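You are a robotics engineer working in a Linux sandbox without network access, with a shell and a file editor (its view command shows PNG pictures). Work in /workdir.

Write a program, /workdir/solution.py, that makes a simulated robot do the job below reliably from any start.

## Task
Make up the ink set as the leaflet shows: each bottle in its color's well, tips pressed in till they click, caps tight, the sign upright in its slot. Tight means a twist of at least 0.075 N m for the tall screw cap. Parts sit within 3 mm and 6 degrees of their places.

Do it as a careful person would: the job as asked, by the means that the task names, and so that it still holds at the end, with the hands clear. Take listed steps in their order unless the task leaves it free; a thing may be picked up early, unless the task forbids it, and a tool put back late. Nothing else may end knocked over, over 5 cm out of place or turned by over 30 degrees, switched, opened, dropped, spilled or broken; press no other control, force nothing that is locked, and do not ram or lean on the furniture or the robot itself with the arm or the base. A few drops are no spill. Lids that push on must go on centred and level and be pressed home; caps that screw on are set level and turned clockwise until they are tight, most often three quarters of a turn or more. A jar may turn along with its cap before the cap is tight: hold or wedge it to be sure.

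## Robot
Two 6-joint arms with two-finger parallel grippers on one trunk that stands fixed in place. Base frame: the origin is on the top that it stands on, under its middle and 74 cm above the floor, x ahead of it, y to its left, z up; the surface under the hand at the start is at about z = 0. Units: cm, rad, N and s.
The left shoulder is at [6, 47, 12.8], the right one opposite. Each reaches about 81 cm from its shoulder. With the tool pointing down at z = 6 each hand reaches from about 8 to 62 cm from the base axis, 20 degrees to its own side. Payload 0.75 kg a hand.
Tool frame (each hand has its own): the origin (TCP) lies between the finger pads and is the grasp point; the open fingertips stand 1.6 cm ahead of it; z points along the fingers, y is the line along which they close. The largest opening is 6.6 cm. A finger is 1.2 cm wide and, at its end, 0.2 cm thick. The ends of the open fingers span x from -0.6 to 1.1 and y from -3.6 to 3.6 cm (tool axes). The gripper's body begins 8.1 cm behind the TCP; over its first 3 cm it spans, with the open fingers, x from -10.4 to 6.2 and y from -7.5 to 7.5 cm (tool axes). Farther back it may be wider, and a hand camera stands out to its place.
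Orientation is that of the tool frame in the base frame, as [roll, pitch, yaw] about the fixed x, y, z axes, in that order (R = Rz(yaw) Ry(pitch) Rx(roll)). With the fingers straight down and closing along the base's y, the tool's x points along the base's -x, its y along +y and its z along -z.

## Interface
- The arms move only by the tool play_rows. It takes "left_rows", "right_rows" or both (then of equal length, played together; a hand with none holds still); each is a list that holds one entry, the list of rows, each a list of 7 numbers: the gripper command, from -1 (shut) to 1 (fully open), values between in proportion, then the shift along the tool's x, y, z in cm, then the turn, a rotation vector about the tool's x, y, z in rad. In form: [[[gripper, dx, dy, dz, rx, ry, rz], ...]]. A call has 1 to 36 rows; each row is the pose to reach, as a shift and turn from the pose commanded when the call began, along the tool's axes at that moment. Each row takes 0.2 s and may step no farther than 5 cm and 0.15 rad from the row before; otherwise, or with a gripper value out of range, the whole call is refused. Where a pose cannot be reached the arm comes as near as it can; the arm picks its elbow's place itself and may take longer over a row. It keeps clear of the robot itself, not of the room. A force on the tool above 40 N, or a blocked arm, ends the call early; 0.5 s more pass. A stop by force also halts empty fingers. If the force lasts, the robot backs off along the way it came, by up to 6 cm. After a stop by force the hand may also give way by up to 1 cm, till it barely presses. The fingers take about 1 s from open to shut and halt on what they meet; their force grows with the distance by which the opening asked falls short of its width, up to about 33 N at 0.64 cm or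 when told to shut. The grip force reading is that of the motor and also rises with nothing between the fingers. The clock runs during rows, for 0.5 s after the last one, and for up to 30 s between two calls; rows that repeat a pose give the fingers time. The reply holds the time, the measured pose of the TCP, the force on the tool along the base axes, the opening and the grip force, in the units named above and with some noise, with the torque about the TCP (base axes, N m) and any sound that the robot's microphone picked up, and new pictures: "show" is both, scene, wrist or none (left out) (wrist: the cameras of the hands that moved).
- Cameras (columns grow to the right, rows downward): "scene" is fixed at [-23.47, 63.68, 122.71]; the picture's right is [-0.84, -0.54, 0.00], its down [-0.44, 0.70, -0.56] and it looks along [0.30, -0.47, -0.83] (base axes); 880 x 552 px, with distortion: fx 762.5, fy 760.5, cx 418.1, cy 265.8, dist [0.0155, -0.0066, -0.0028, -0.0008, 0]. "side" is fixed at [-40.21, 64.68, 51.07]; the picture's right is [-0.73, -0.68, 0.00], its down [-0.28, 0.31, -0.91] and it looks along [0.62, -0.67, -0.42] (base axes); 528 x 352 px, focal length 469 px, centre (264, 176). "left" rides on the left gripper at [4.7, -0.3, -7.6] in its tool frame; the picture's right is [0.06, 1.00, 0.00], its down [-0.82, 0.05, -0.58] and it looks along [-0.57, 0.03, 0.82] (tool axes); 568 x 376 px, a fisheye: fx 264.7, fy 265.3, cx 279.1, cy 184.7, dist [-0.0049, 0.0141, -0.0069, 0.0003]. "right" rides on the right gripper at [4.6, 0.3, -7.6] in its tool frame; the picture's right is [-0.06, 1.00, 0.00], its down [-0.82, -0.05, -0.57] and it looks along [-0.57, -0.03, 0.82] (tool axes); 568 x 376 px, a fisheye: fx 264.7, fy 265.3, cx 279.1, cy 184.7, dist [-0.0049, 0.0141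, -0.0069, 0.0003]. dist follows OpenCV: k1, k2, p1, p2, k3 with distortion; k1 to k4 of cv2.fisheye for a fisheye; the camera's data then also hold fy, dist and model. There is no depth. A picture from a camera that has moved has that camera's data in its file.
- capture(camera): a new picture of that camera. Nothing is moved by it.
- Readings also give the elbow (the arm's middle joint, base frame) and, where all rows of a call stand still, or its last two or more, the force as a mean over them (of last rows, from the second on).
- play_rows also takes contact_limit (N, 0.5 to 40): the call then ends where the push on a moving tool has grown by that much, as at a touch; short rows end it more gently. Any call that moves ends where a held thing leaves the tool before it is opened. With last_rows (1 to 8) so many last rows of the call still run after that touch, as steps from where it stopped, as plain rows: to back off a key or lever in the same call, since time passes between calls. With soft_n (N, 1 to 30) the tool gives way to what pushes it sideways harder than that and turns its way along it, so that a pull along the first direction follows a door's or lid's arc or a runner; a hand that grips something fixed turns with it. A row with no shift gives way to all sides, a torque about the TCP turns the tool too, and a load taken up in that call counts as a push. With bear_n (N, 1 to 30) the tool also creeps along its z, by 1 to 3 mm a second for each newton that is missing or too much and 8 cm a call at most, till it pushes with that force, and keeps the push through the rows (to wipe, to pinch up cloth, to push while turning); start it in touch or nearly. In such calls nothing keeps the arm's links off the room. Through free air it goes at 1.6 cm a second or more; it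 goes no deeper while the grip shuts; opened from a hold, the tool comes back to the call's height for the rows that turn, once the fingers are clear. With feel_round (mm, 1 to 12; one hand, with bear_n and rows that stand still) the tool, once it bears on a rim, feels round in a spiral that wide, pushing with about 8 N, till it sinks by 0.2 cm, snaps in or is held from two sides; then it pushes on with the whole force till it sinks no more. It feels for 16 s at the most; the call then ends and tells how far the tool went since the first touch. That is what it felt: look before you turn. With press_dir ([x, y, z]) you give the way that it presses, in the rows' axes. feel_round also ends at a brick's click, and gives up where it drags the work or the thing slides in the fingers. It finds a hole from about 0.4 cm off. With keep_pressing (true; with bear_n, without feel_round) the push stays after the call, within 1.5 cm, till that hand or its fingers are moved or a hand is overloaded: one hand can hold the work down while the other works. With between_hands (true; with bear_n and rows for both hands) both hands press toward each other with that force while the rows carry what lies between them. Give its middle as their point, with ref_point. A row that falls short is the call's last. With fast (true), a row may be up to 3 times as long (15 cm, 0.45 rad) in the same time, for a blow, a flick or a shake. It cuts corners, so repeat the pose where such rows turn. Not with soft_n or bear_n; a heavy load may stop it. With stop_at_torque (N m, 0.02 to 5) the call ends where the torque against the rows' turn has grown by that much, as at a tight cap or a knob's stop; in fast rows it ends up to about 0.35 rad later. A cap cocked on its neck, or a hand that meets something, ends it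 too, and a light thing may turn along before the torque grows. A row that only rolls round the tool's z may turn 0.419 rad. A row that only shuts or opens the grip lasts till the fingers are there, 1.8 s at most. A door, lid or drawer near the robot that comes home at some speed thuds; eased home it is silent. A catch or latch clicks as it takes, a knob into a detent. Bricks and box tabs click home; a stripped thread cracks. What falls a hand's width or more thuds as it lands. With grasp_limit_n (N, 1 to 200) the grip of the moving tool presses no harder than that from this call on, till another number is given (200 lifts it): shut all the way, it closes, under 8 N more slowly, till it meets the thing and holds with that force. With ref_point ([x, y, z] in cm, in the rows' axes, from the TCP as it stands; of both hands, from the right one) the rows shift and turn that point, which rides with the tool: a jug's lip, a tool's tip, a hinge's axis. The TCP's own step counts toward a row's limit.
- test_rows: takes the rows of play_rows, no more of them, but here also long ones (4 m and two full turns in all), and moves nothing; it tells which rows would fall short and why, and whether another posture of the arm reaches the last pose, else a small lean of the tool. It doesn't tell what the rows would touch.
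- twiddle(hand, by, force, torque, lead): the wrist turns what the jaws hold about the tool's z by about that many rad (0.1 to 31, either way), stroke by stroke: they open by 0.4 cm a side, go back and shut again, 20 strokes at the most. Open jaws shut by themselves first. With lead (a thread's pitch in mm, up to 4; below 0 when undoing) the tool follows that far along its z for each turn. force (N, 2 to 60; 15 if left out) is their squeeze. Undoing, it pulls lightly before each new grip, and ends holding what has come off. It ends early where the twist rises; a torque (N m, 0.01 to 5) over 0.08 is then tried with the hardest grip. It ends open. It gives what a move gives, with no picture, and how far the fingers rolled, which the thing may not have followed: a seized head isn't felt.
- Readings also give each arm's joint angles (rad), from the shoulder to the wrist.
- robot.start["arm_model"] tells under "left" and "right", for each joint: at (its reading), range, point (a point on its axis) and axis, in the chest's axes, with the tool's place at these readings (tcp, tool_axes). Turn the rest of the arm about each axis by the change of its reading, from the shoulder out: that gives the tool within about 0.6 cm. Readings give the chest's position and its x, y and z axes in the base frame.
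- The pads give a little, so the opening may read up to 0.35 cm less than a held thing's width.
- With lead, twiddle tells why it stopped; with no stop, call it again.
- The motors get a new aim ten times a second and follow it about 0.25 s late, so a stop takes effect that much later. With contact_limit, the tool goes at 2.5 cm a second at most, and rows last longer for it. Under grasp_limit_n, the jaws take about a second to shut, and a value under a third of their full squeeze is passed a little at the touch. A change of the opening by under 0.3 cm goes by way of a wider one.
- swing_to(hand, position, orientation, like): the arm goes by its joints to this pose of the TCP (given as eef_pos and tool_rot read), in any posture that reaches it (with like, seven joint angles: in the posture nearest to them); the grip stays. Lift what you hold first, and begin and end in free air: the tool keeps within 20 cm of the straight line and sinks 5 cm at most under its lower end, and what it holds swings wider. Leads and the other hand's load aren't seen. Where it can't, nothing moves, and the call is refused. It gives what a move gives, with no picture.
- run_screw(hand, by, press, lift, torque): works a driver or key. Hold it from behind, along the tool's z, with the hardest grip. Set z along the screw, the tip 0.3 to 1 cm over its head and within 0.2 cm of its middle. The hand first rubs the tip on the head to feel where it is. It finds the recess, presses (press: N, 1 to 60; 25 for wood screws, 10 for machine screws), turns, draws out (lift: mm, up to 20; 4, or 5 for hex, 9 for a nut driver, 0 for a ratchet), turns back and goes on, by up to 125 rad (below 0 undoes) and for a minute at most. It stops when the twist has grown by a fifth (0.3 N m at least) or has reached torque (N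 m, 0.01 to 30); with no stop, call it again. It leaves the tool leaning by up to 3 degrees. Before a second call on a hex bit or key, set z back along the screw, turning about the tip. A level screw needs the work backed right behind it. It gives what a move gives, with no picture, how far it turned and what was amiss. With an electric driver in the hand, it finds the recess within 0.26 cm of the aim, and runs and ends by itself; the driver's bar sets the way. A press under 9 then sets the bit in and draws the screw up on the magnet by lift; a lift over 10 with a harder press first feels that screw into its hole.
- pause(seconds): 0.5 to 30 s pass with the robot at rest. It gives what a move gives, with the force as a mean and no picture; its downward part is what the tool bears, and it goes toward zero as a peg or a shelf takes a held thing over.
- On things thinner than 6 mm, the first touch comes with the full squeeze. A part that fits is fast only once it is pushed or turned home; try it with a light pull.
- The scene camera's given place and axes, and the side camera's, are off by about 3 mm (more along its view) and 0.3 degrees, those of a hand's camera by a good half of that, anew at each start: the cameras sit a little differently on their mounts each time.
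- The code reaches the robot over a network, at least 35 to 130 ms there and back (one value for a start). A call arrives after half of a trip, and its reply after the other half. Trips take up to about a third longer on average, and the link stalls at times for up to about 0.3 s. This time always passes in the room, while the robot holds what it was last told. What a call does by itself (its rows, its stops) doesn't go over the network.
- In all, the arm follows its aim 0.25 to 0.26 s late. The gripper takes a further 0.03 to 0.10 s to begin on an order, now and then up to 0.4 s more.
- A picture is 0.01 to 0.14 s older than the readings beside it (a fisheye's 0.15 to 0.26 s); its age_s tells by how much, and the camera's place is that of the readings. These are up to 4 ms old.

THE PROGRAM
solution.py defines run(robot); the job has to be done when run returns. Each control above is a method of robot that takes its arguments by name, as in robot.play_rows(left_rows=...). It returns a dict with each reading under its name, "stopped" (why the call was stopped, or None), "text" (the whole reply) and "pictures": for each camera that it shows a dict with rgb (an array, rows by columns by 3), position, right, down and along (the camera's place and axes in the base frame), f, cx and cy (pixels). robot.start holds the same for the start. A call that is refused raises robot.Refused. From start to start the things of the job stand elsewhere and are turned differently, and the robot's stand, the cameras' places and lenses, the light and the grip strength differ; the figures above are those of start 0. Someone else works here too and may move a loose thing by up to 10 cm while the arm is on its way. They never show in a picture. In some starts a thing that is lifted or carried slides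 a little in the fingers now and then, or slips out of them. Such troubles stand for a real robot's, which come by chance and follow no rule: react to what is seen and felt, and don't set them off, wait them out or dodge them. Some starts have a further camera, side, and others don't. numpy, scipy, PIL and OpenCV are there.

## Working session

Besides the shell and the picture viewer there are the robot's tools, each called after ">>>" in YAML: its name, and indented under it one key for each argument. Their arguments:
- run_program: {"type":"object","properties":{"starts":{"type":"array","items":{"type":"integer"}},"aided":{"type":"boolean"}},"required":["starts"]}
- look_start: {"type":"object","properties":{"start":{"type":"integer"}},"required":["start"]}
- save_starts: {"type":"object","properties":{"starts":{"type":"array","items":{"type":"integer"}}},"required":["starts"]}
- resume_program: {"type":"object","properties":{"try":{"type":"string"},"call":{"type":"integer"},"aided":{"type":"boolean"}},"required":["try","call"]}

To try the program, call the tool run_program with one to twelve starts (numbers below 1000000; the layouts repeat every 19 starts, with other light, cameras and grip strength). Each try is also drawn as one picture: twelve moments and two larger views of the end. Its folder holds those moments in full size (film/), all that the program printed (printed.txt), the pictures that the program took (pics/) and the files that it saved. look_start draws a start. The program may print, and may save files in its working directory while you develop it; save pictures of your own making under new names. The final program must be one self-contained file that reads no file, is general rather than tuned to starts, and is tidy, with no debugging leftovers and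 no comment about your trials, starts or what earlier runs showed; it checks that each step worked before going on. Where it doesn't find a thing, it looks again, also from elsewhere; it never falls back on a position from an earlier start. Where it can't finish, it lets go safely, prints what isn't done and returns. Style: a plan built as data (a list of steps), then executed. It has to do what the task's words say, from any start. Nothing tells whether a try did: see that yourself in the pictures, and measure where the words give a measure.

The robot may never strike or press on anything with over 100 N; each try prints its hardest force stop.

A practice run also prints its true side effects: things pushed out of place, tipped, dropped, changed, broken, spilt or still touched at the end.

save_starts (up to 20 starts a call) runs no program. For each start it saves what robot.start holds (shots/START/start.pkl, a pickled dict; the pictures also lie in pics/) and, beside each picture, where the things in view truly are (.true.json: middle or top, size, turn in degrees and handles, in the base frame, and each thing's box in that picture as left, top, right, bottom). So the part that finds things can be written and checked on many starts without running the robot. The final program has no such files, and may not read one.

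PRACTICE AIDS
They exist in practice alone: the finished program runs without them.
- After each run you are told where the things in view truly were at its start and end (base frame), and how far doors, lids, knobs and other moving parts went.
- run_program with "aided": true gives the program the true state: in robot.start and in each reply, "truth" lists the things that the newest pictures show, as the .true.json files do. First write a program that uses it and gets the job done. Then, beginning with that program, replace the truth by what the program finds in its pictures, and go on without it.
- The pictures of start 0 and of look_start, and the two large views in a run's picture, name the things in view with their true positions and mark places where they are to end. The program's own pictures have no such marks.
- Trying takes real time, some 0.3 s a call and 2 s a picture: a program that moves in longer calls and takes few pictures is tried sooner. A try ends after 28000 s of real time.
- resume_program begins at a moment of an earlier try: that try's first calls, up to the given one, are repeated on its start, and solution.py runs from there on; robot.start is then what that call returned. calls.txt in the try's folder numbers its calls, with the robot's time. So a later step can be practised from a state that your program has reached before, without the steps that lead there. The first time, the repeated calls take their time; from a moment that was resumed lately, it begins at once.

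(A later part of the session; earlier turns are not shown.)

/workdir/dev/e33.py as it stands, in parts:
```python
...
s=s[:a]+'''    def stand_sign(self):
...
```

```bash
cd /workdir; cat dev/src/p8*.py
```

```text
# ---------------------------------------------------------------------------------------------
# Handling parts
# ---------------------------------------------------------------------------------------------

STROKE, THREAD = 5.0, 4 * np.pi  # how far a cap turns in one grip, and in all

# The spiral of offsets at which a part feels for its opening, with x toward the arm's foot.
FEELERS = np.array([0.04 * X + apply(turn(Z * 2.4 * count), 0.012 * count * X) for count in range(15)])


class Job(Bench):
    def __init__(self, robot):
        super().__init__(robot)
        self.taken_from = self.last_grip = None
        self.setbacks = []

    def lose(self, part, why):
        part.lost_at, part.pose, part.bottle, part.fitted = part.middle, None, None, False
        self.false_leads.append(part.lost_at)
        raise Trouble(f"the {part.name} {why}")

    def confirm(self, part, views):
        """Check in fresh views that a part rests where it is thought to, and refine its pose.

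        Whether a cap still sits on its bottle is left for the fingers to tell.
        """
        others = self.solids(part)
        pose, score, weight = refined(views, part, part.pose, others, 0.12 if part.fitted else 0.6)
        TRACE("confirm", part.name, round(score, 2), round(weight), twist_between(part.pose, pose) * np.repeat([10, 57], 3), ERROR(part, inverse(self.board) @ pose), KEEP("confirm", part, views, part.pose, pose, others))
        is_absent = score < 0.4 * part.sure and weight > 4
        if not is_absent and (part.kind is not CAP or open_at_foot(views, pose, others) > -0.7):
            part.pose = pose
        elif not (part.kind is CAP and part.bottle):
            self.lose(part, "is not as it was")

    def found_at_goal(self, parts, goal):
        """One of these parts that went missing close to the goal, if it turns out to sit there."""
        for part in parts:
            if part.lost_at is not None and np.linalg.norm(part.lost_at[:2] - goal[:2, 3]) < 4:
                views = self.look_round(middle_of(part.kind, goal), Y)
                pose, score, weight = refined(views, part, goal, self.solids(), 0.12)
                TRACE("at goal", part.name, round(score, 2), round(weight), KEEP("goal", part, views, goal, pose, self.solids()))
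                if score > 0.7 * part.sure and weight > 8:
                    part.pose, part.lost_at, part.fitted = pose, None, True
                    return part
        return None

    def locate(self, parts):
        """Those of these like parts whose place is known, after looking again for any that have gone missing."""
        for part in parts:
            if part.pose is None and (part.lost_at is not None or all(other.pose is None for other in parts)):
                self.search([part], self.fixed_views(), part.lost_at)
                part.lost_at = None
        return [part for part in parts if part.pose is not None]

    def close_on(self, arm, part):
        arm.set_jaws(0)
        TRACE("closed", part.name, arm.opening)
        if not self.is_holding(arm, part):
            arm.set_jaws(part.jaws)
            self.lose(part, "was not between the fingers")

    @staticmethod
    def is_holding(arm, part):
        return max(2 * part.kind.radius - 0.5, EMPTY) < arm.opening < 2 * part.kind.radius + 0.2

    def reach_round(self, arm, part, grip):
        """Bring the open fingers round a part, looking at it twice on the way."""
        arm.asked_opening = part.jaws
        self.visit(arm, arm.lifted(arm.reach(part.pose @ grip), part.kind.height - part.kind.grip + 3))
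        self.confirm(part, [self.look(arm)])
        arm.follow(arm.line_to(arm.swung(arm.reach(part.pose @ grip), 0.5), step=1.2))
        self.confirm(part, [self.look(arm)])
        if not arm.settle(part.pose @ grip, part.kind.pad, 0.11):
            raise Trouble(f"the fingers do not get round the {part.name}")

    def pick(self, part, move):
        arm, part.pose = move.arm, move.source
        TRACE("PICK", part.name, arm.side, "tilt", round(np.degrees(np.arctan2(move.grip[0, 2], -move.grip[2, 2]))), "cost", round(move.cost, 2), part.middle, "UL"[lean(part.pose) > 1], "->", move.target[:3, 3], "UL"[lean(move.target) > 1])
        self.last_grip = arm, arm.reach(move.source @ move.grip)
        self.reach_round(arm, part, move.grip)
        self.close_on(arm, part)
        pad = shift(*part.kind.pad)
        slip = twist_between(pad, inverse(arm.tool) @ part.pose @ move.grip @ pad)
        TRACE("slip", slip * np.repeat([10, 57], 3))
        arm.held = nudged(pad, slip * (1, 0, 1, 0, 1, 0)) @ inverse(move.grip @ pad)  # the fingers centre and align it
        arm.part, arm.gripped, self.taken_from = part, arm.held, inverse(self.board) @ part.pose
        arm.rise(5)

    def check_hold(self, arm, thoroughly=False):
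        """See whether the part is still held and how it sits.  Gives the shift from the tool as seen to as read.

        A hand cannot tell how far off the part is that it holds, and of the sign it sees only the edge.  For
        these the other hand has a look.
        """
        view, part = self.look(arm), arm.part
        if not self.is_holding(arm, part):
            raise Trouble(f"the {part.name} has slipped")
        correction, across = arm.tool @ arm.mount @ inverse(view.pose), []
        if thoroughly or part is self.sign:
            other, (front, flank) = self.other(arm), arm.tool[:3, :2].T
            aslant = unit(1.2 * flank * np.sign(flank @ (other.place - part.middle)) - front + 0.2 * Z)
            across = self.look_at(part.middle, -X if part is self.sign else aslant)
            self.go_home(other)
        tool = inverse(correction) @ arm.tool
        view.pose = tool @ arm.mount
        views = across if part is self.sign else [view, *across]
        stayed = fit_in_hand(views, part, tool @ arm.gripped, tool, self.solids(part))
        slid = slid_in_hand(views, part, tool @ arm.held, tool, self.solids(part))
        TRACE("inhand" + "+" * len(across), part.name, *[(float(round(s.score, 2)), str(twist_between(arm.gripped, inverse(tool) @ s.pose) * np.repeat([10, 57], 3))) for s in (stayed, slid)[:1 + (slid.score > stayed.score + 0.04)]], round(stayed.weight), ERROR(part, inverse(self.board) @ tool @ arm.gripped), ERROR(part, inverse(self.board) @ (slid if slid.score > stayed.score + (0.05 if across else 0.2) else stayed).pose), KEEP("inhand", part, views, tool @ arm.gripped, stayed.pose, (tool, [tuple(s) for s in self.solids(part)], self.board)))
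        has_slid = slid.score > stayed.score + (0.05 if across else 0.2)
        arm.held = inverse(tool) @ (slid if has_slid else stayed).pose
        has_slid and TRACE("SLID")
        if thoroughly:
            arm.gripped = arm.held
        return correction

    def carry_over(self, arm, pose):
        self.travel(arm, arm.lifted(arm.reach(pose @ inverse(arm.held)), 4.2))

    def lower(self, arm, target, depth, force, height=HOVER, offset=np.zeros(3)):
        """Lower the held part to a pose that lies that deep within an opening.  Tells by how much it falls short."""
        def mouth():
            return raised(shift(*offset) @ target, depth + 0.2) @ inverse(arm.held)

        arm.follow(arm.line_to(arm.swung(arm.reach(mouth()), height), step=1.0))
        correction = self.check_hold(arm)
        arm.settle(correction @ mouth(), arm.held[:3, 3], arm.part.kind.seating.play if depth else 0.3)
        arm.push(arm.held[:3, 3], depth + 0.6, force)
        TRACE("LOWERED", arm.part.name, offset, twist_between(target, inverse(correction) @ arm.tool @ arm.held) * np.repeat([10, 57], 3))
        if not self.is_holding(arm, arm.part):
            raise Trouble(f"the {arm.part.name} has slipped")
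        short = (inverse(correction) @ arm.tool @ arm.held)[2, 3] - target[2, 3]
        arm.relax()
        return short

    def insert(self, arm, target):
        """Put the held part into its place, feeling round if it catches."""
        part, seating, clicks = arm.part, arm.part.kind.seating, arm.clicks
        offsets = iter(apply(turn(Z * heading(arm.place - target[:3, 3])), FEELERS))
        self.carry_over(arm, raised(target, seating.depth))
        for _ in range(seating.rounds):
            self.check_hold(arm, thoroughly=True)
            if np.linalg.norm(apply(arm.held, Z * part.kind.grip) - part.kind.pad) > seating.slide:
                raise Trouble(f"the {part.name} has slid in the fingers")
            for height, offset in zip(seating.heights, offsets):
                short = self.lower(arm, target, seating.depth, seating.force, height, offset)
                if abs(short) < seating.near or arm.clicks > clicks:
                    return
            if part.kind is TIP and 0 < short < seating.depth + 0.4:
                return  # it sticks in the neck, and has to be pressed home from above
            arm.rise(4)
        raise Trouble(f"the {part.name} does not go in")

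    def let_go(self, arm, part, pose, fitted=False):
        arm.set_jaws(part.jaws)
        part.pose, part.fitted, part.jaws = pose, fitted, jaws_for(part.kind)
        arm.part = self.last_grip = None
        arm.rise(part.kind.height - part.kind.grip + 3)

    def set_down(self, arm, pose):
        if arm.part is self.sign:
            self.insert(arm, pose)
        else:
            self.carry_over(arm, pose)
            self.check_hold(arm)
            self.lower(arm, pose, 0, 3)
        self.let_go(arm, arm.part, pose)

    def put_away(self, arm):
        """Stand the held part on a free spot that suits the grip, or else put it back where it was."""
        planner = GripPlanner(self.arms, arm.part, self.solids(arm.part))
        poses = [standing(*spot, yaw) for spot in self.free_spots(arm.part)[:4] for yaw in ANY_TURN]
        best = cheapest(Hold(planner.strain(arm, pose @ inverse(arm.held)), pose) for pose in poses)
        self.set_down(arm, best.pose if best else self.board @ self.taken_from)

    def fetch(self, part, goal):
        """Take up a part in a grip that fits its goal, if need be by way of free spots on the table."""
        for _ in range(4):
            planner = GripPlanner(self.arms, part, self.solids(part), self.setbacks)
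            move, direct = planner.first_move(part.pose, goal, self.free_spots(part))
            self.pick(part, move)
            if direct:
                return move.arm, move.target
            self.set_down(move.arm, move.target)
        raise Trouble(f"the {part.name} cannot be brought to its place")

    def set_aside(self, part):
        """Stand a part on a free spot.  Tells whether it could be gripped."""
        for spot in self.free_spots(part)[:3]:
            with contextlib.suppress(NoGrip):
                self.set_down(*self.fetch(part, standing(*spot)))
                return True
        return False

    def slanting_move(self, part):
        """A move to a free spot with the fingers aslant over a lying part, and how far they have to open for it."""
        planner = GripPlanner(self.arms, part, self.solids(part), self.setbacks)
        targets = [lying(part.kind, *spot, yaw) for spot in self.free_spots(part)[:3] for yaw in ANY_TURN[::2]]
        for angle in (0.35, -0.35, 0.7, -0.7):
            planner.jaws = 2 * (part.kind.radius + abs(np.sin(angle))) / np.cos(angle) + 1.2
            askew = shift(*part.middle) @ turn(Z * angle) @ shift(*-part.middle) @ part.pose
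            move = cheapest(planner.move(askew, target, np.pi) for target in targets)
            if move:
                return move, planner.jaws
        raise NoGrip(f"there is no room to grip the {part.name}")

    def pull_out(self, part):
        """Take a lying part out of a corner, however it comes between the fingers."""
        move, part.jaws = self.slanting_move(part)
        arm, tool = move.arm, move.source @ move.grip
        TRACE("PULL", part.name, arm.side, part.jaws, tool[:3, 2], move.target[:3, 3])
        self.last_grip = arm, arm.reach(tool)
        self.reach_round(arm, part, inverse(part.pose) @ tool)
        arm.set_jaws(0)
        TRACE("closed", part.name, arm.opening)
        arm.part, arm.held, arm.gripped = part, inverse(move.grip), inverse(move.grip)
        self.taken_from = inverse(self.board) @ move.source
        arm.rise(2)
        self.travel(arm, arm.lifted(arm.reach(move.target @ move.grip), 2))
        arm.settle(raised(move.target, 0.1) @ move.grip, part.kind.pad, 0.4)
        self.let_go(arm, part, move.target)
        self.lose(part, "had to be pulled out of a corner")

    def fetch_any(self, parts, goal):
        """Take up the leftmost spare one of these parts that can be brought to the goal, making room if need be."""
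        spare = sorted(self.locate([part for part in parts if not part.fitted]), key=lambda part: -part.middle[1])
        if not spare:
            raise Missing(f"no {parts[0].name} is to be found")
        for part in spare:
            with contextlib.suppress(NoGrip):
                return self.fetch(part, goal)
        gaps = {other: np.linalg.norm(other.middle - spare[0].middle) for other in self.loose_parts()}
        neighbours = [other for other in sorted(gaps, key=gaps.get) if gaps[other] < 8 and other not in spare]
        if any(self.set_aside(other) for other in neighbours):
            raise Trouble(f"the {spare[0].name} was hemmed in")
        if self.distrust(spare[0].middle) and not is_upright(spare[0].pose):
            with contextlib.suppress(NoGrip):
                self.pull_out(spare[0])
        spare[0].jaws = max(spare[0].jaws - 0.5, jaws_for(spare[0].kind, 0.6))
        self.lose(spare[0], "cannot be gripped as it seems to lie")

    def recover(self, trouble):
        """After trouble: put away what is still held, note what is gone, and lift the hands clear."""
        if self.last_grip:
            self.setbacks.append(Setback(*self.last_grip, np.inf if isinstance(trouble, NoWay) else 2))
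            self.last_grip = None
        for arm in self.arms:
            arm.relax()
            if arm.part:
                with contextlib.suppress(Trouble):
                    if arm.opening > EMPTY:
                        arm.rise(3)
                        self.put_away(arm)
            if arm.part:
                part, arm.part = arm.part, None
                part.lost_at, part.pose = np.r_[arm.tool[:2, 3], floor_height(arm.tool[:2, 3]) + 1], None
                arm.set_jaws(part.jaws)
            if arm.asked_opening == 0:
                arm.set_jaws(arm.opening + 1.5)
            if arm.tool[2, 3] < 16 and arm_room(arm, arm.lifted(arm.q, 5)) > 0:
                arm.rise(5)

    # The steps of the job

    def clear_corners(self):
        """Move parts out to free spots if no hand would get at them once the wells are full."""
        solids = self.fixed + FULL_WELLS + moved(self.sign.pose, SIGN.solids)
        for part in self.loose_parts():
            if not GripPlanner(self.arms, part, solids).can_grip(part.pose):
                self.set_aside(part)

    def seat_bottle(self, colour):
        bottle, goal = self.bottles[colour], shift(*COLOURS[colour].well, TRAY_Z)
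        if bottle.fitted or self.found_at_goal([bottle], goal):
            return
        arm, target = self.fetch_any([bottle], goal)
        self.insert(arm, target)
        self.let_go(arm, bottle, target, fitted=True)
        self.confirm(bottle, [self.look(arm)])

    def put_on(self, bottle, parts, dropped, pressed):
        """Give a bottle one of these parts, unless it has one already.  The heights are those at which it would sit."""
        placed = [part for part in parts if part.bottle is bottle]
        part = placed[0] if placed else self.found_at_goal(parts, raised(bottle.pose, dropped))
        if part:
            part.bottle = bottle
        else:
            arm, target = self.fetch_any(parts, raised(bottle.pose, pressed))
            part, clicks = arm.part, arm.clicks
            self.insert(arm, target)
            part.bottle, part.has_clicked, part.turned = bottle, arm.clicks > clicks, 0.0
            self.let_go(arm, part, target, fitted=True)
        return part

    def press_tip_in(self, colour):
        tip = self.put_on(self.bottles[colour], self.tips, TIP_LOOSE, TIP_HOME)
        if not tip.has_clicked:
            self.press_home(tip)

    def press_home(self, tip):
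        """Bear with the fingertips on the shoulder of a tip that sits in its neck but has not clicked."""
        tip.pose = raised(tip.bottle.pose, TIP_LOOSE)
        arm, tip.pose, grip = self.grip_from_above(tip, raised(grip_pose(TIP, 0), 1.3))
        self.reach_round(arm, tip, grip)
        clicks = arm.clicks
        arm.set_jaws(0)
        arm.push(TIP.pad, 1.2, 22)
        arm.relax()
        tip.has_clicked = arm.clicks > clicks
        TRACE("PRESSED", tip.has_clicked)
        self.let_go(arm, tip, raised(tip.bottle.pose, TIP_HOME), fitted=True)
        if not tip.has_clicked:
            self.lose(tip, "has not clicked")

    def grip_from_above(self, part, grip):
        """The nearer arm, a spin of the part's pose, and a grip that is as upright as that arm's reach allows."""
        arm = min(self.arms, key=lambda arm: np.linalg.norm(arm.place - part.middle))
        pose = shift(*part.pose[:3, 3]) @ turn(Z * heading(part.middle - arm.place))
        for tilt in np.arange(0, 0.15, 0.01):
            leaning = grip @ shift(z=1) @ turn(Y * -tilt) @ shift(z=-1)
            if arm.joints_for(pose @ leaning, 0.13) is not None:
                TRACE("above", arm.side, tilt, arm.joints_for(pose @ leaning))
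                return arm, pose, leaning
        raise Trouble(f"no hand reaches the {part.name} from above")

    def screw_cap_on(self, colour):
        cap = self.put_on(self.bottles[colour], self.caps, CAP_LOOSE, CAP_LOOSE)
        arm, cap.pose, grip = self.grip_from_above(cap, shift(z=3.1) @ pointing_down(0, 0))
        grip = grip @ turn(Z * -STROKE / 2)
        self.reach_round(arm, cap, grip)
        wound_back = arm.q
        while True:
            self.close_on(arm, cap)
            tight, angle = self.twist(arm)
            cap.turned += angle
            cap.pose[2, 3] = TRAY_Z + np.interp(cap.turned, (0, THREAD), (CAP_LOOSE, CAP_TIGHT))
            TRACE("TWISTED", tight, round(cap.turned, 2), arm.tool[:3, 3])
            arm.relax()
            arm.set_jaws(cap.jaws)
            if tight or cap.turned > 2 * THREAD:
                break
            arm.follow([arm.q + JOINT[ROLL] * (wound_back - arm.q)])
            arm.settle(cap.pose @ grip, CAP.pad, 0.12, leeway=0.3)
        arm.rise(5)
        if not tight or cap.turned < THREAD / 2:
            raise Trouble("the cap does not screw down")

    def twist(self, arm):
        """Turn the gripped cap clockwise by one stroke.  Tells whether it came tight, and how far it went."""
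        start, clockwise, stops = arm.q, JOINT[ROLL] * arm.sign, 0
        arm.play(arm.aims_for([arm.swung(arm.q, -0.3)]))
        while stops < 2 and (arm.q - start) @ clockwise < STROKE - 0.25 * (not stops):
            left = STROKE - (arm.q - start) @ clockwise
            angles = np.arange(1, 7) * 0.025 if stops else np.arange(0.15, left, 0.15)
            free = arm.play([arm.aim + clockwise * angle for angle in angles], stop_at_torque=0.12)
            stops = 0 if free else stops + 1
            TRACE("  twist", free, round((arm.q - start) @ clockwise, 3), round((arm.aim - arm.q) @ clockwise, 3), arm.reply[arm.side + "_wrist_torque"], arm.reply[arm.side + "_wrist_force"], arm.tool[:3, 3], arm.opening)
        return stops == 2, (arm.q - start) @ clockwise

    def find_sign(self):
        """Look at the holder and the slot from more and more sides, until the sign shows in one of them."""
        sign, views, places = self.sign, [], (self.board @ SIGN_IN_HOLDER, SIGN_IN_SLOT)
        for sides in ((-X - Y, Y - X), (-X, Z - X), (-Y, Y)):
            views += [view for side in sides for view in self.look_at(middle_of(SIGN, SIGN_IN_HOLDER), side)]
            best = max((refined(views, sign, pose, self.solids(sign)) for pose in places), key=lambda one: one.score)
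            TRACE("sign", round(best.score, 2), round(best.weight), ERROR(sign, inverse(self.board) @ best.pose))
            if best.score > 0.4 * sign.sure:
                sign.pose = best.pose
                return sign
        raise Missing("the sign is not to be found")

    def stand_sign(self):
        arm, target = self.fetch(self.find_sign(), SIGN_IN_SLOT)
        self.insert(arm, target)
        self.balance_sign(arm)
        self.let_go(arm, self.sign, target, fitted=True)
        if not self.sign_stands_true(arm):
            raise Trouble("the sign leans")

    def balance_sign(self, arm):
        """Ease the fingers off the sign.  Whenever it topples through the slot's play, they stand it up again."""
        for _ in range(12):
            arm.set_jaws(0.8, rest=8)
            arm.set_jaws(self.sign.jaws, rest=10)
            if self.sign_stands_true(arm):
                return
            arm.nudge(FINGERTIP, SLOT_X)

    def sign_stands_true(self, arm):
        """Look from the other hand's side at whether the sign's top is right over the slot."""
        self.sign.pose = SIGN_IN_SLOT
        self.confirm(self.sign, self.look_at(self.sign.middle, arm.sign * Y - X))
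        TRACE("RESULT", arm.side, "held" if arm.part else "free", round(np.degrees(self.sign.pose[0, 2]), 2), (apply(self.sign.pose, Z * SIGN.height) - apply(SIGN_IN_SLOT, Z * SIGN.height)) * 10)
        return np.linalg.norm(apply(self.sign.pose, Z * SIGN.height) - apply(SIGN_IN_SLOT, Z * SIGN.height)) < 0.28

    def clear_hands(self):
        for arm in self.arms:
            self.go_home(arm)
```

```bash
cd /workdir; wc -l runs/061_start401553/calls.txt; tail -75 runs/061_start401553/calls.txt | cut -c1-170; ls runs/061_start401553/pics | grep png | tail -40 | tr '\n' ' '; cat dev/t53.py
```

```text
933 runs/061_start401553/calls.txt
859 1861.0 s play_rows
860 1861.8 s play_rows
861 1866.9 s play_rows
862 1871.5 s play_rows
863 1872.4 s play_rows
864 1877.3 s play_rows
865 1882.2 s play_rows
866 1883.1 s play_rows
867 1884.8 s play_rows
868 1885.7 s play_rows
869 1886.9 s play_rows
870 1887.9 s play_rows
871 1889.2 s play_rows
872 1890.3 s play_rows
873 1891.5 s play_rows
874 1893.2 s play_rows
875 1894.7 s play_rows
876 1895.5 s play_rows
877 1901.7 s play_rows
878 1902.5 s play_rows
879 1908.2 s play_rows
880 1910.0 s play_rows
881 1910.9 s play_rows
882 1919.4 s play_rows
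883 1920.2 s play_rows
884 1925.1 s play_rows
885 1925.9 s play_rows
886 1926.8 s play_rows
887 1928.2 s play_rows
888 1929.8 s play_rows
889 1930.7 s play_rows
890 1934.3 s play_rows
891 1942.5 s play_rows
892 1943.3 s play_rows
893 1948.6 s play_rows
894 1949.8 s play_rows
895 1952.9 s play_rows
896 1955.5 s play_rows
897 1956.4 s play_rows
898 1961.4 s play_rows
899 1966.1 s play_rows
900 1966.9 s play_rows
901 1969.5 s play_rows
902 1970.4 s play_rows
903 1971.7 s play_rows
904 1972.5 s play_rows
905 1978.2 s play_rows
906 1982.1 s play_rows
907 1982.9 s play_rows
908 1987.0 s play_rows
909 1990.8 s play_rows
910 1991.7 s play_rows
911 1993.1 s play_rows
912 1994.8 s play_rows
913 1995.6 s play_rows
914 1999.5 s play_rows
915 2004.4 s play_rows
916 2005.2 s play_rows
917 2010.3 s play_rows
918 2015.0 s play_rows
919 2015.8 s play_rows
920 2018.4 s play_rows
921 2019.3 s play_rows
922 2020.5 s play_rows
923 2021.3 s play_rows
924 2027.0 s play_rows
925 2031.1 s play_rows
926 2032.0 s play_rows
927 2036.2 s play_rows
928 2040.1 s play_rows
929 2041.0 s play_rows
930 2042.3 s play_rows
931 2044.0 s play_rows
932 2044.8 s play_rows
933 2048.6 s play_rows
758_left.png 761_right.png 776_left.png 778_left.png 804_right.png 806_right.png 812_right.png 814_left.png 818_right.png 832_right.png 834_right.png 857_right.png 859_right.png 865_right.png 868_left.png 871_right.png 886_right.png 888_right.png 913_right.png 916_left.png 920_right.png 922_right.png 930_right.png 932_left.png 935_right.png 937_left.png 943_right.png 946_left.png 951_right.png 954_left.png 956_left.png 959_left.png 962_right.png 965_left.png 971_right.png 974_left.png 976_left.png 978_left.png 981_right.png 984_left.png import cv2,glob,numpy as np,os,sys
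d='/workdir/runs/057_start54891/pics/'
fs=sorted([f for f in os.listdir(d) if f.endswith('png') and int(sys.argv[1])<=int(f.split('_')[0])<=int(sys.argv[2]) and ('right' in f or 'left' in f)],key=lambda f:int(f.split('_')[0]))[:16]
ims=[]
for f in fs:
    im=cv2.imread(d+f)[70:330,130:430];im=cv2.resize(im,None,fx=1.25,fy=1.25);cv2.putText(im,f,(4,14),0,.5,(0,255,255),1);ims.append(im)
while len(ims)%4: ims.append(ims[0]*0)
cv2.imwrite('/workdir/view/a.jpg',np.vstack([np.hstack(ims[i:i+4]) for i in range(0,len(ims),4)]))
```

```bash
cd /workdir; ls dev/src; grep -n "was stopped on its way" -B28 -A25 solution.py | cut -c1-160
```

```text
p1_geometry.py
p2_models.py
p3_vision.py
p4_finding.py
p5_arm.py
p6_planning.py
p7_bench.py
p8_job.py
p9_plan.py
1022-            self.aim = batch[-1]
1023-            self.note(reply)
1024-            if reply["stopped"] or any("out of reach" in key for key in reply):
1025-                self.aim = self.q
1026-                return False
1027-        return True
1028-
1029-    def easy_aim(self):
1030-        """The aim at which the joints stay where they are and push on nothing."""
1031-        return self.q - self.slack(self.q).mean(0)
1032-
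1033-    def relax(self):
1034-        self.play([self.easy_aim()])
1035-
1036-    def aims_for(self, path):
1037-        aims, last, aim = [], self.q, self.aim
1038-        for q in path:
1039-            rising, falling = self.slack(q)
1040-            aim = np.where(q > last + 1e-6, q - rising, np.where(q < last - 1e-6, q - falling, aim))
1041-            aims.append(aim)
1042-            last = q
1043-        return aims
1044-
1045-    def follow(self, path, rest=1):
1046-        """Move through these joint readings in free air, and learn from where the joints come to rest."""
1047-        aims = self.aims_for(path)
1048-        driven = aims[-1] != self.aim
1049-        if not self.play(aims, rest):
1050:            raise NoWay(f"the {self.side} arm was stopped on its way")
1051-        miss = self.q - path[-1]
1052-        self.aim = self.aim + miss - np.where(driven, 0.6, 1) * np.clip(miss, -0.006, 0.006)
1053-
1054-    def rise(self, height):
1055-        self.follow(self.line_to(self.lifted(self.q, height), step=1.5))
1056-
1057-    def settle(self, goal, point, within, leeway=0.1):
1058-        """Come down to a pose from a little above it, so that this point of the tool is in its place.
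1059-
1060-        The shoulder lowers it and the hand's joints, which move most finely, line it up.  Friction keeps
1061-        the other joints where they are.  Tells whether the way down was free.
1062-        """
1063-        bearing = 0.0
1064-        for attempt in range(12):
1065-            miss = twist_between(self.tool @ shift(*point), goal @ shift(*point))
1066-            slopes = self.slopes(point) @ FINE_JOINTS.T
1067-            height, sideways = -miss[2], np.linalg.norm(miss[:3] - slopes[:, 2] * miss[2] / slopes[2, 2])
1068-            astray, top = sideways > within * (1 + attempt / 12), self.tool[2, 3]
1069-            if attempt < 3 and (sideways > 0.45 or np.linalg.norm(miss[3:]) > 0.04 or height < -2 * leeway):
1070-                self.follow(self.line_to(self.swung(self.reach(goal), max(height, 0.4)), step=0.7))
1071-            elif astray or height > leeway:
1072-                change = np.linalg.solve(slopes, miss[:3])[:2]
1073-                change *= astray * (np.abs(change) * np.linalg.norm(slopes[:, :2], axis=0) > within / 2)
1074-                drop = min(0.8 * height, max(0.3, 0.45 * height)) * (height > leeway)
1075-                self.follow([self.swung(self.q + change @ FINE_JOINTS[:2], -drop)])
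```

```bash
cd /workdir; cat > dev/t60.py <<'E'
import cv2,numpy as np,os,sys
d='/workdir/runs/%s/pics/'%sys.argv[1]
fs=sorted([f for f in os.listdir(d) if f.endswith('png') and int(sys.argv[2])<=int(f.split('_')[0])<=int(sys.argv[3]) and ('right' in f or 'left' in f)],key=lambda f:int(f.split('_')[0]))[:20]
ims=[]
for f in fs:
    im=cv2.imread(d+f)[20:360,80:490];cv2.putText(im,f,(4,14),0,.5,(0,255,255),1);ims.append(im.copy())
while len(ims)%4: ims.append(ims[0]*0)
cv2.imwrite('/workdir/view/%s.jpg'%sys.argv[4],np.vstack([np.hstack(ims[i:i+4]) for i in range(0,len(ims),4)]))
E
sed -i 's/im=cv2.imread(d+f)\[20:360,80:490\]/im=cv2.imread(d+f)[20:360,80:490].copy()/' dev/t60.py
python dev/t60.py 061_start401553 913 960 a; ls runs/061_start401112/pics | grep png | sort -n | tr '\n' ' ' | sed 's/.png//g; s/_right/r/g; s/_left/l/g'; ls runs/061_start401553; sed -n 975,1027p solution.py; grep -n "^TIP =\|^SIGN =\|Seating" -A3 solution.py | cut -c1-170
```

```text
000l 000r 000_scene 000_side 004_scene 006l 009l 012l 014l 017l 019l 022l 026r 029r 032r 034r 037r 039r 042_scene 043_side 046l 049l 052l 054l 059r 061r 065r 067r 070r 072r 075r 077r 079r 082r 086l 088l 094l 097l 108l 110l 115l 117l 132l 148l 150l 152l 158l 160r 163l 175l 177l 179l 186l 188r 191l 202l 219l 221l 224l 230l 232r 236l 250l 252l 254l 260l 262r 265l 280l 282l 284l 290l 293r 296l 313l 315l 318l 325l 327r 330l 348l 350l 364l 367r 370_scene 371_side 373l 375l 377l 380r 383r 386l 389r 392l 396r 399l 401l 403l 410l 412r 415l 428r 430r 438r 440l 443r 459r 461r 468r 471l 474r 488r 490r 496r 498l 502r 517r 519r 525r 527r 543r 545r 551r 553r 570_scene 571_side 573r 576l 579r 582l 584l 586l 590r 592r 594r 597l 599l 603r 605r 607r 609r 611r 615l 618r 621l 623l 627r 629r 632l 634l 638r 640r 643l 645l 650_scene 651_side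 653l 655l 658r 660r 662r 664r 667l 669l 673r 675r 677r 680l 683r 685r 690r 692r 702r 704l 707r 724l 726l 750r 752r 760r 762l 765r 783l 785l 812r 814r 820r 822l 825r 841l 843l 871r 873r 878r 880l 883r 899l 901l 932r 934r 940r 942l 945r 959r 961r 986r 989l 991l 993l 998l 1000r 1003l 1005r 1017l 1019r 1042r 1047r 1052r 1057r 1062r 1067r calls.txt
film
film.png
pics
printed.txt
solution.py
        return q - JOINT[SHOULDER] * height / np.linalg.norm(self.nominal(q)[:2, 3] - self.shoulder[:2])

    def lifted(self, q, height):
        """Joint readings with the tool that much higher: straight up, unless the arm is at full stretch."""
        straight = self.joints_for(raised(self.tool_at(q), height))
        return straight if straight is not None and min(straight[ELBOW], q[ELBOW]) > 0.5 else self.swung(q, height)

    # Moves

    @staticmethod
    def slack(q):
        """By how much each joint rests beyond its aim after it has moved up, and down, in angle."""
        stretch = np.sin(q[SHOULDER] + 0.2) + np.sin(q[SHOULDER] + q[ELBOW])
        return np.array([[-2.7, 8 * stretch - 10, 1, -3, -4, -3], [2.7, 22 * stretch + 6, 15, 3, 4, 3]]) / 1000

    def note(self, reply):
        """Take in a reply.  The tool's pose is read more finely than the joints, so it refines them."""
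        self.reply = reply
        self.clicks += "snap" in str(reply.get("heard"))
        self.opening = reply[f"{self.side}_opening"]
        coarse = np.delete(reply[f"{self.side}_joint angles"], 2)
        pose = shift(*reply[f"{self.side}_eef_pos"])
        pose[:3, :3] = Rotation.from_euler("xyz", reply[f"{self.side}_tool_rot"]).as_matrix()
        weights = np.repeat([1 / 0.008, 1 / 0.0004], 3)
        rows = pose_jacobian(self.nominal, coarse) * weights[:, None]
        miss = twist_between(self.nominal(coarse), pose) * weights
        self.q = coarse + np.linalg.solve(rows.T @ rows + np.eye(6) / 0.001 ** 2, rows.T @ miss)

    def play(self, aims, rest=0, show=None, **options):
        """Send the motors through these aims.  Tells whether the robot went all the way."""
        steps, last = [], self.aim
        for aim in aims:
            twist = twist_between(self.nominal(last), self.nominal(aim))
            count = max(np.linalg.norm(twist[:3]) / 4.6, np.linalg.norm(twist[3:]) / 0.142)
            if not np.any((aim - last)[:ROLL]):
                count = abs(aim - last)[ROLL] / 0.4
            steps += list(np.linspace(last, aim, int(count) + 2)[1:])
            last = aim
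        steps += [last] * rest
        while steps:
            batch, steps = steps[:36], steps[36:]
            origin = inverse(self.nominal(self.aim))
            moves = [origin @ self.nominal(aim) for aim in batch]
            rows = [np.r_[2 * self.asked_opening / WIDEST - 1, move[:3, 3], rotvec(move)].tolist() for move in moves]
            if show and not steps:
                options["show"] = show
            reply = self.robot.play_rows(**{f"{self.side}_rows": [rows]}, **options)
            self.aim = batch[-1]
            self.note(reply)
            if reply["stopped"] or any("out of reach" in key for key in reply):
                self.aim = self.q
                return False
        return True
202:Seating = namedtuple("Seating", "depth play force near slide rounds heights")
203-HOVER = 1.4
204:IN_WELL = Seating(WELL_Z - TRAY_Z, 0.06, 4, 0.6, 1.0, 3, [HOVER] * 5)
205:IN_NECK = Seating(0.7, 0.06, 16, 0.35, 0.45, 1, [HOVER, 0.3, 0.3])
206:ON_NECK = Seating(0.7, 0.06, 8, 0.4, 0.7, 3, [HOVER])
207:IN_SLOT = Seating(SLOT_Z - TRAY_Z, 0.035, 3, 0.45, np.inf, 3, [HOVER] * 4)
208-
209-# A kind of part: its height and half its width, the height at which it is gripped and by which point of
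210-# the pads, its seating, the turns about its axis that leave it the same, the outline (radius, z) of what is
--
217:TIP = Kind("tip", 3.2, 0.75, 1.22, (0.35, 0, 1.35), IN_NECK, ANY_TURN,
218-           [(0, 0), (0.55, 0), (0.55, 0.7), (0.75, 0.7), (0.75, 1.6), (0.3, 2.0), (0.18, 3.2), (0, 3.2)],
219-           [post(0.75, 0, 2.0), post(0.4, 2.0, 3.2)])
220-CAP = Kind("cap", 4.2, 1.25, 2.3, (0.3, 0, 0.9), ON_NECK, ANY_TURN,
--
222:SIGN = Kind("sign", 12.5, 0.15, 10.7, (0.3, 0, 0.9), IN_SLOT, [0.0], [], [block((-4, -0.15, 0), (4, 0.15, 12.5))])
223-
224-# Heights of a tip and of a cap over the foot of their bottle.
225-TIP_LOOSE, TIP_HOME, CAP_LOOSE, CAP_TIGHT = 5.8, 5.5, 5.5, 5.0
```

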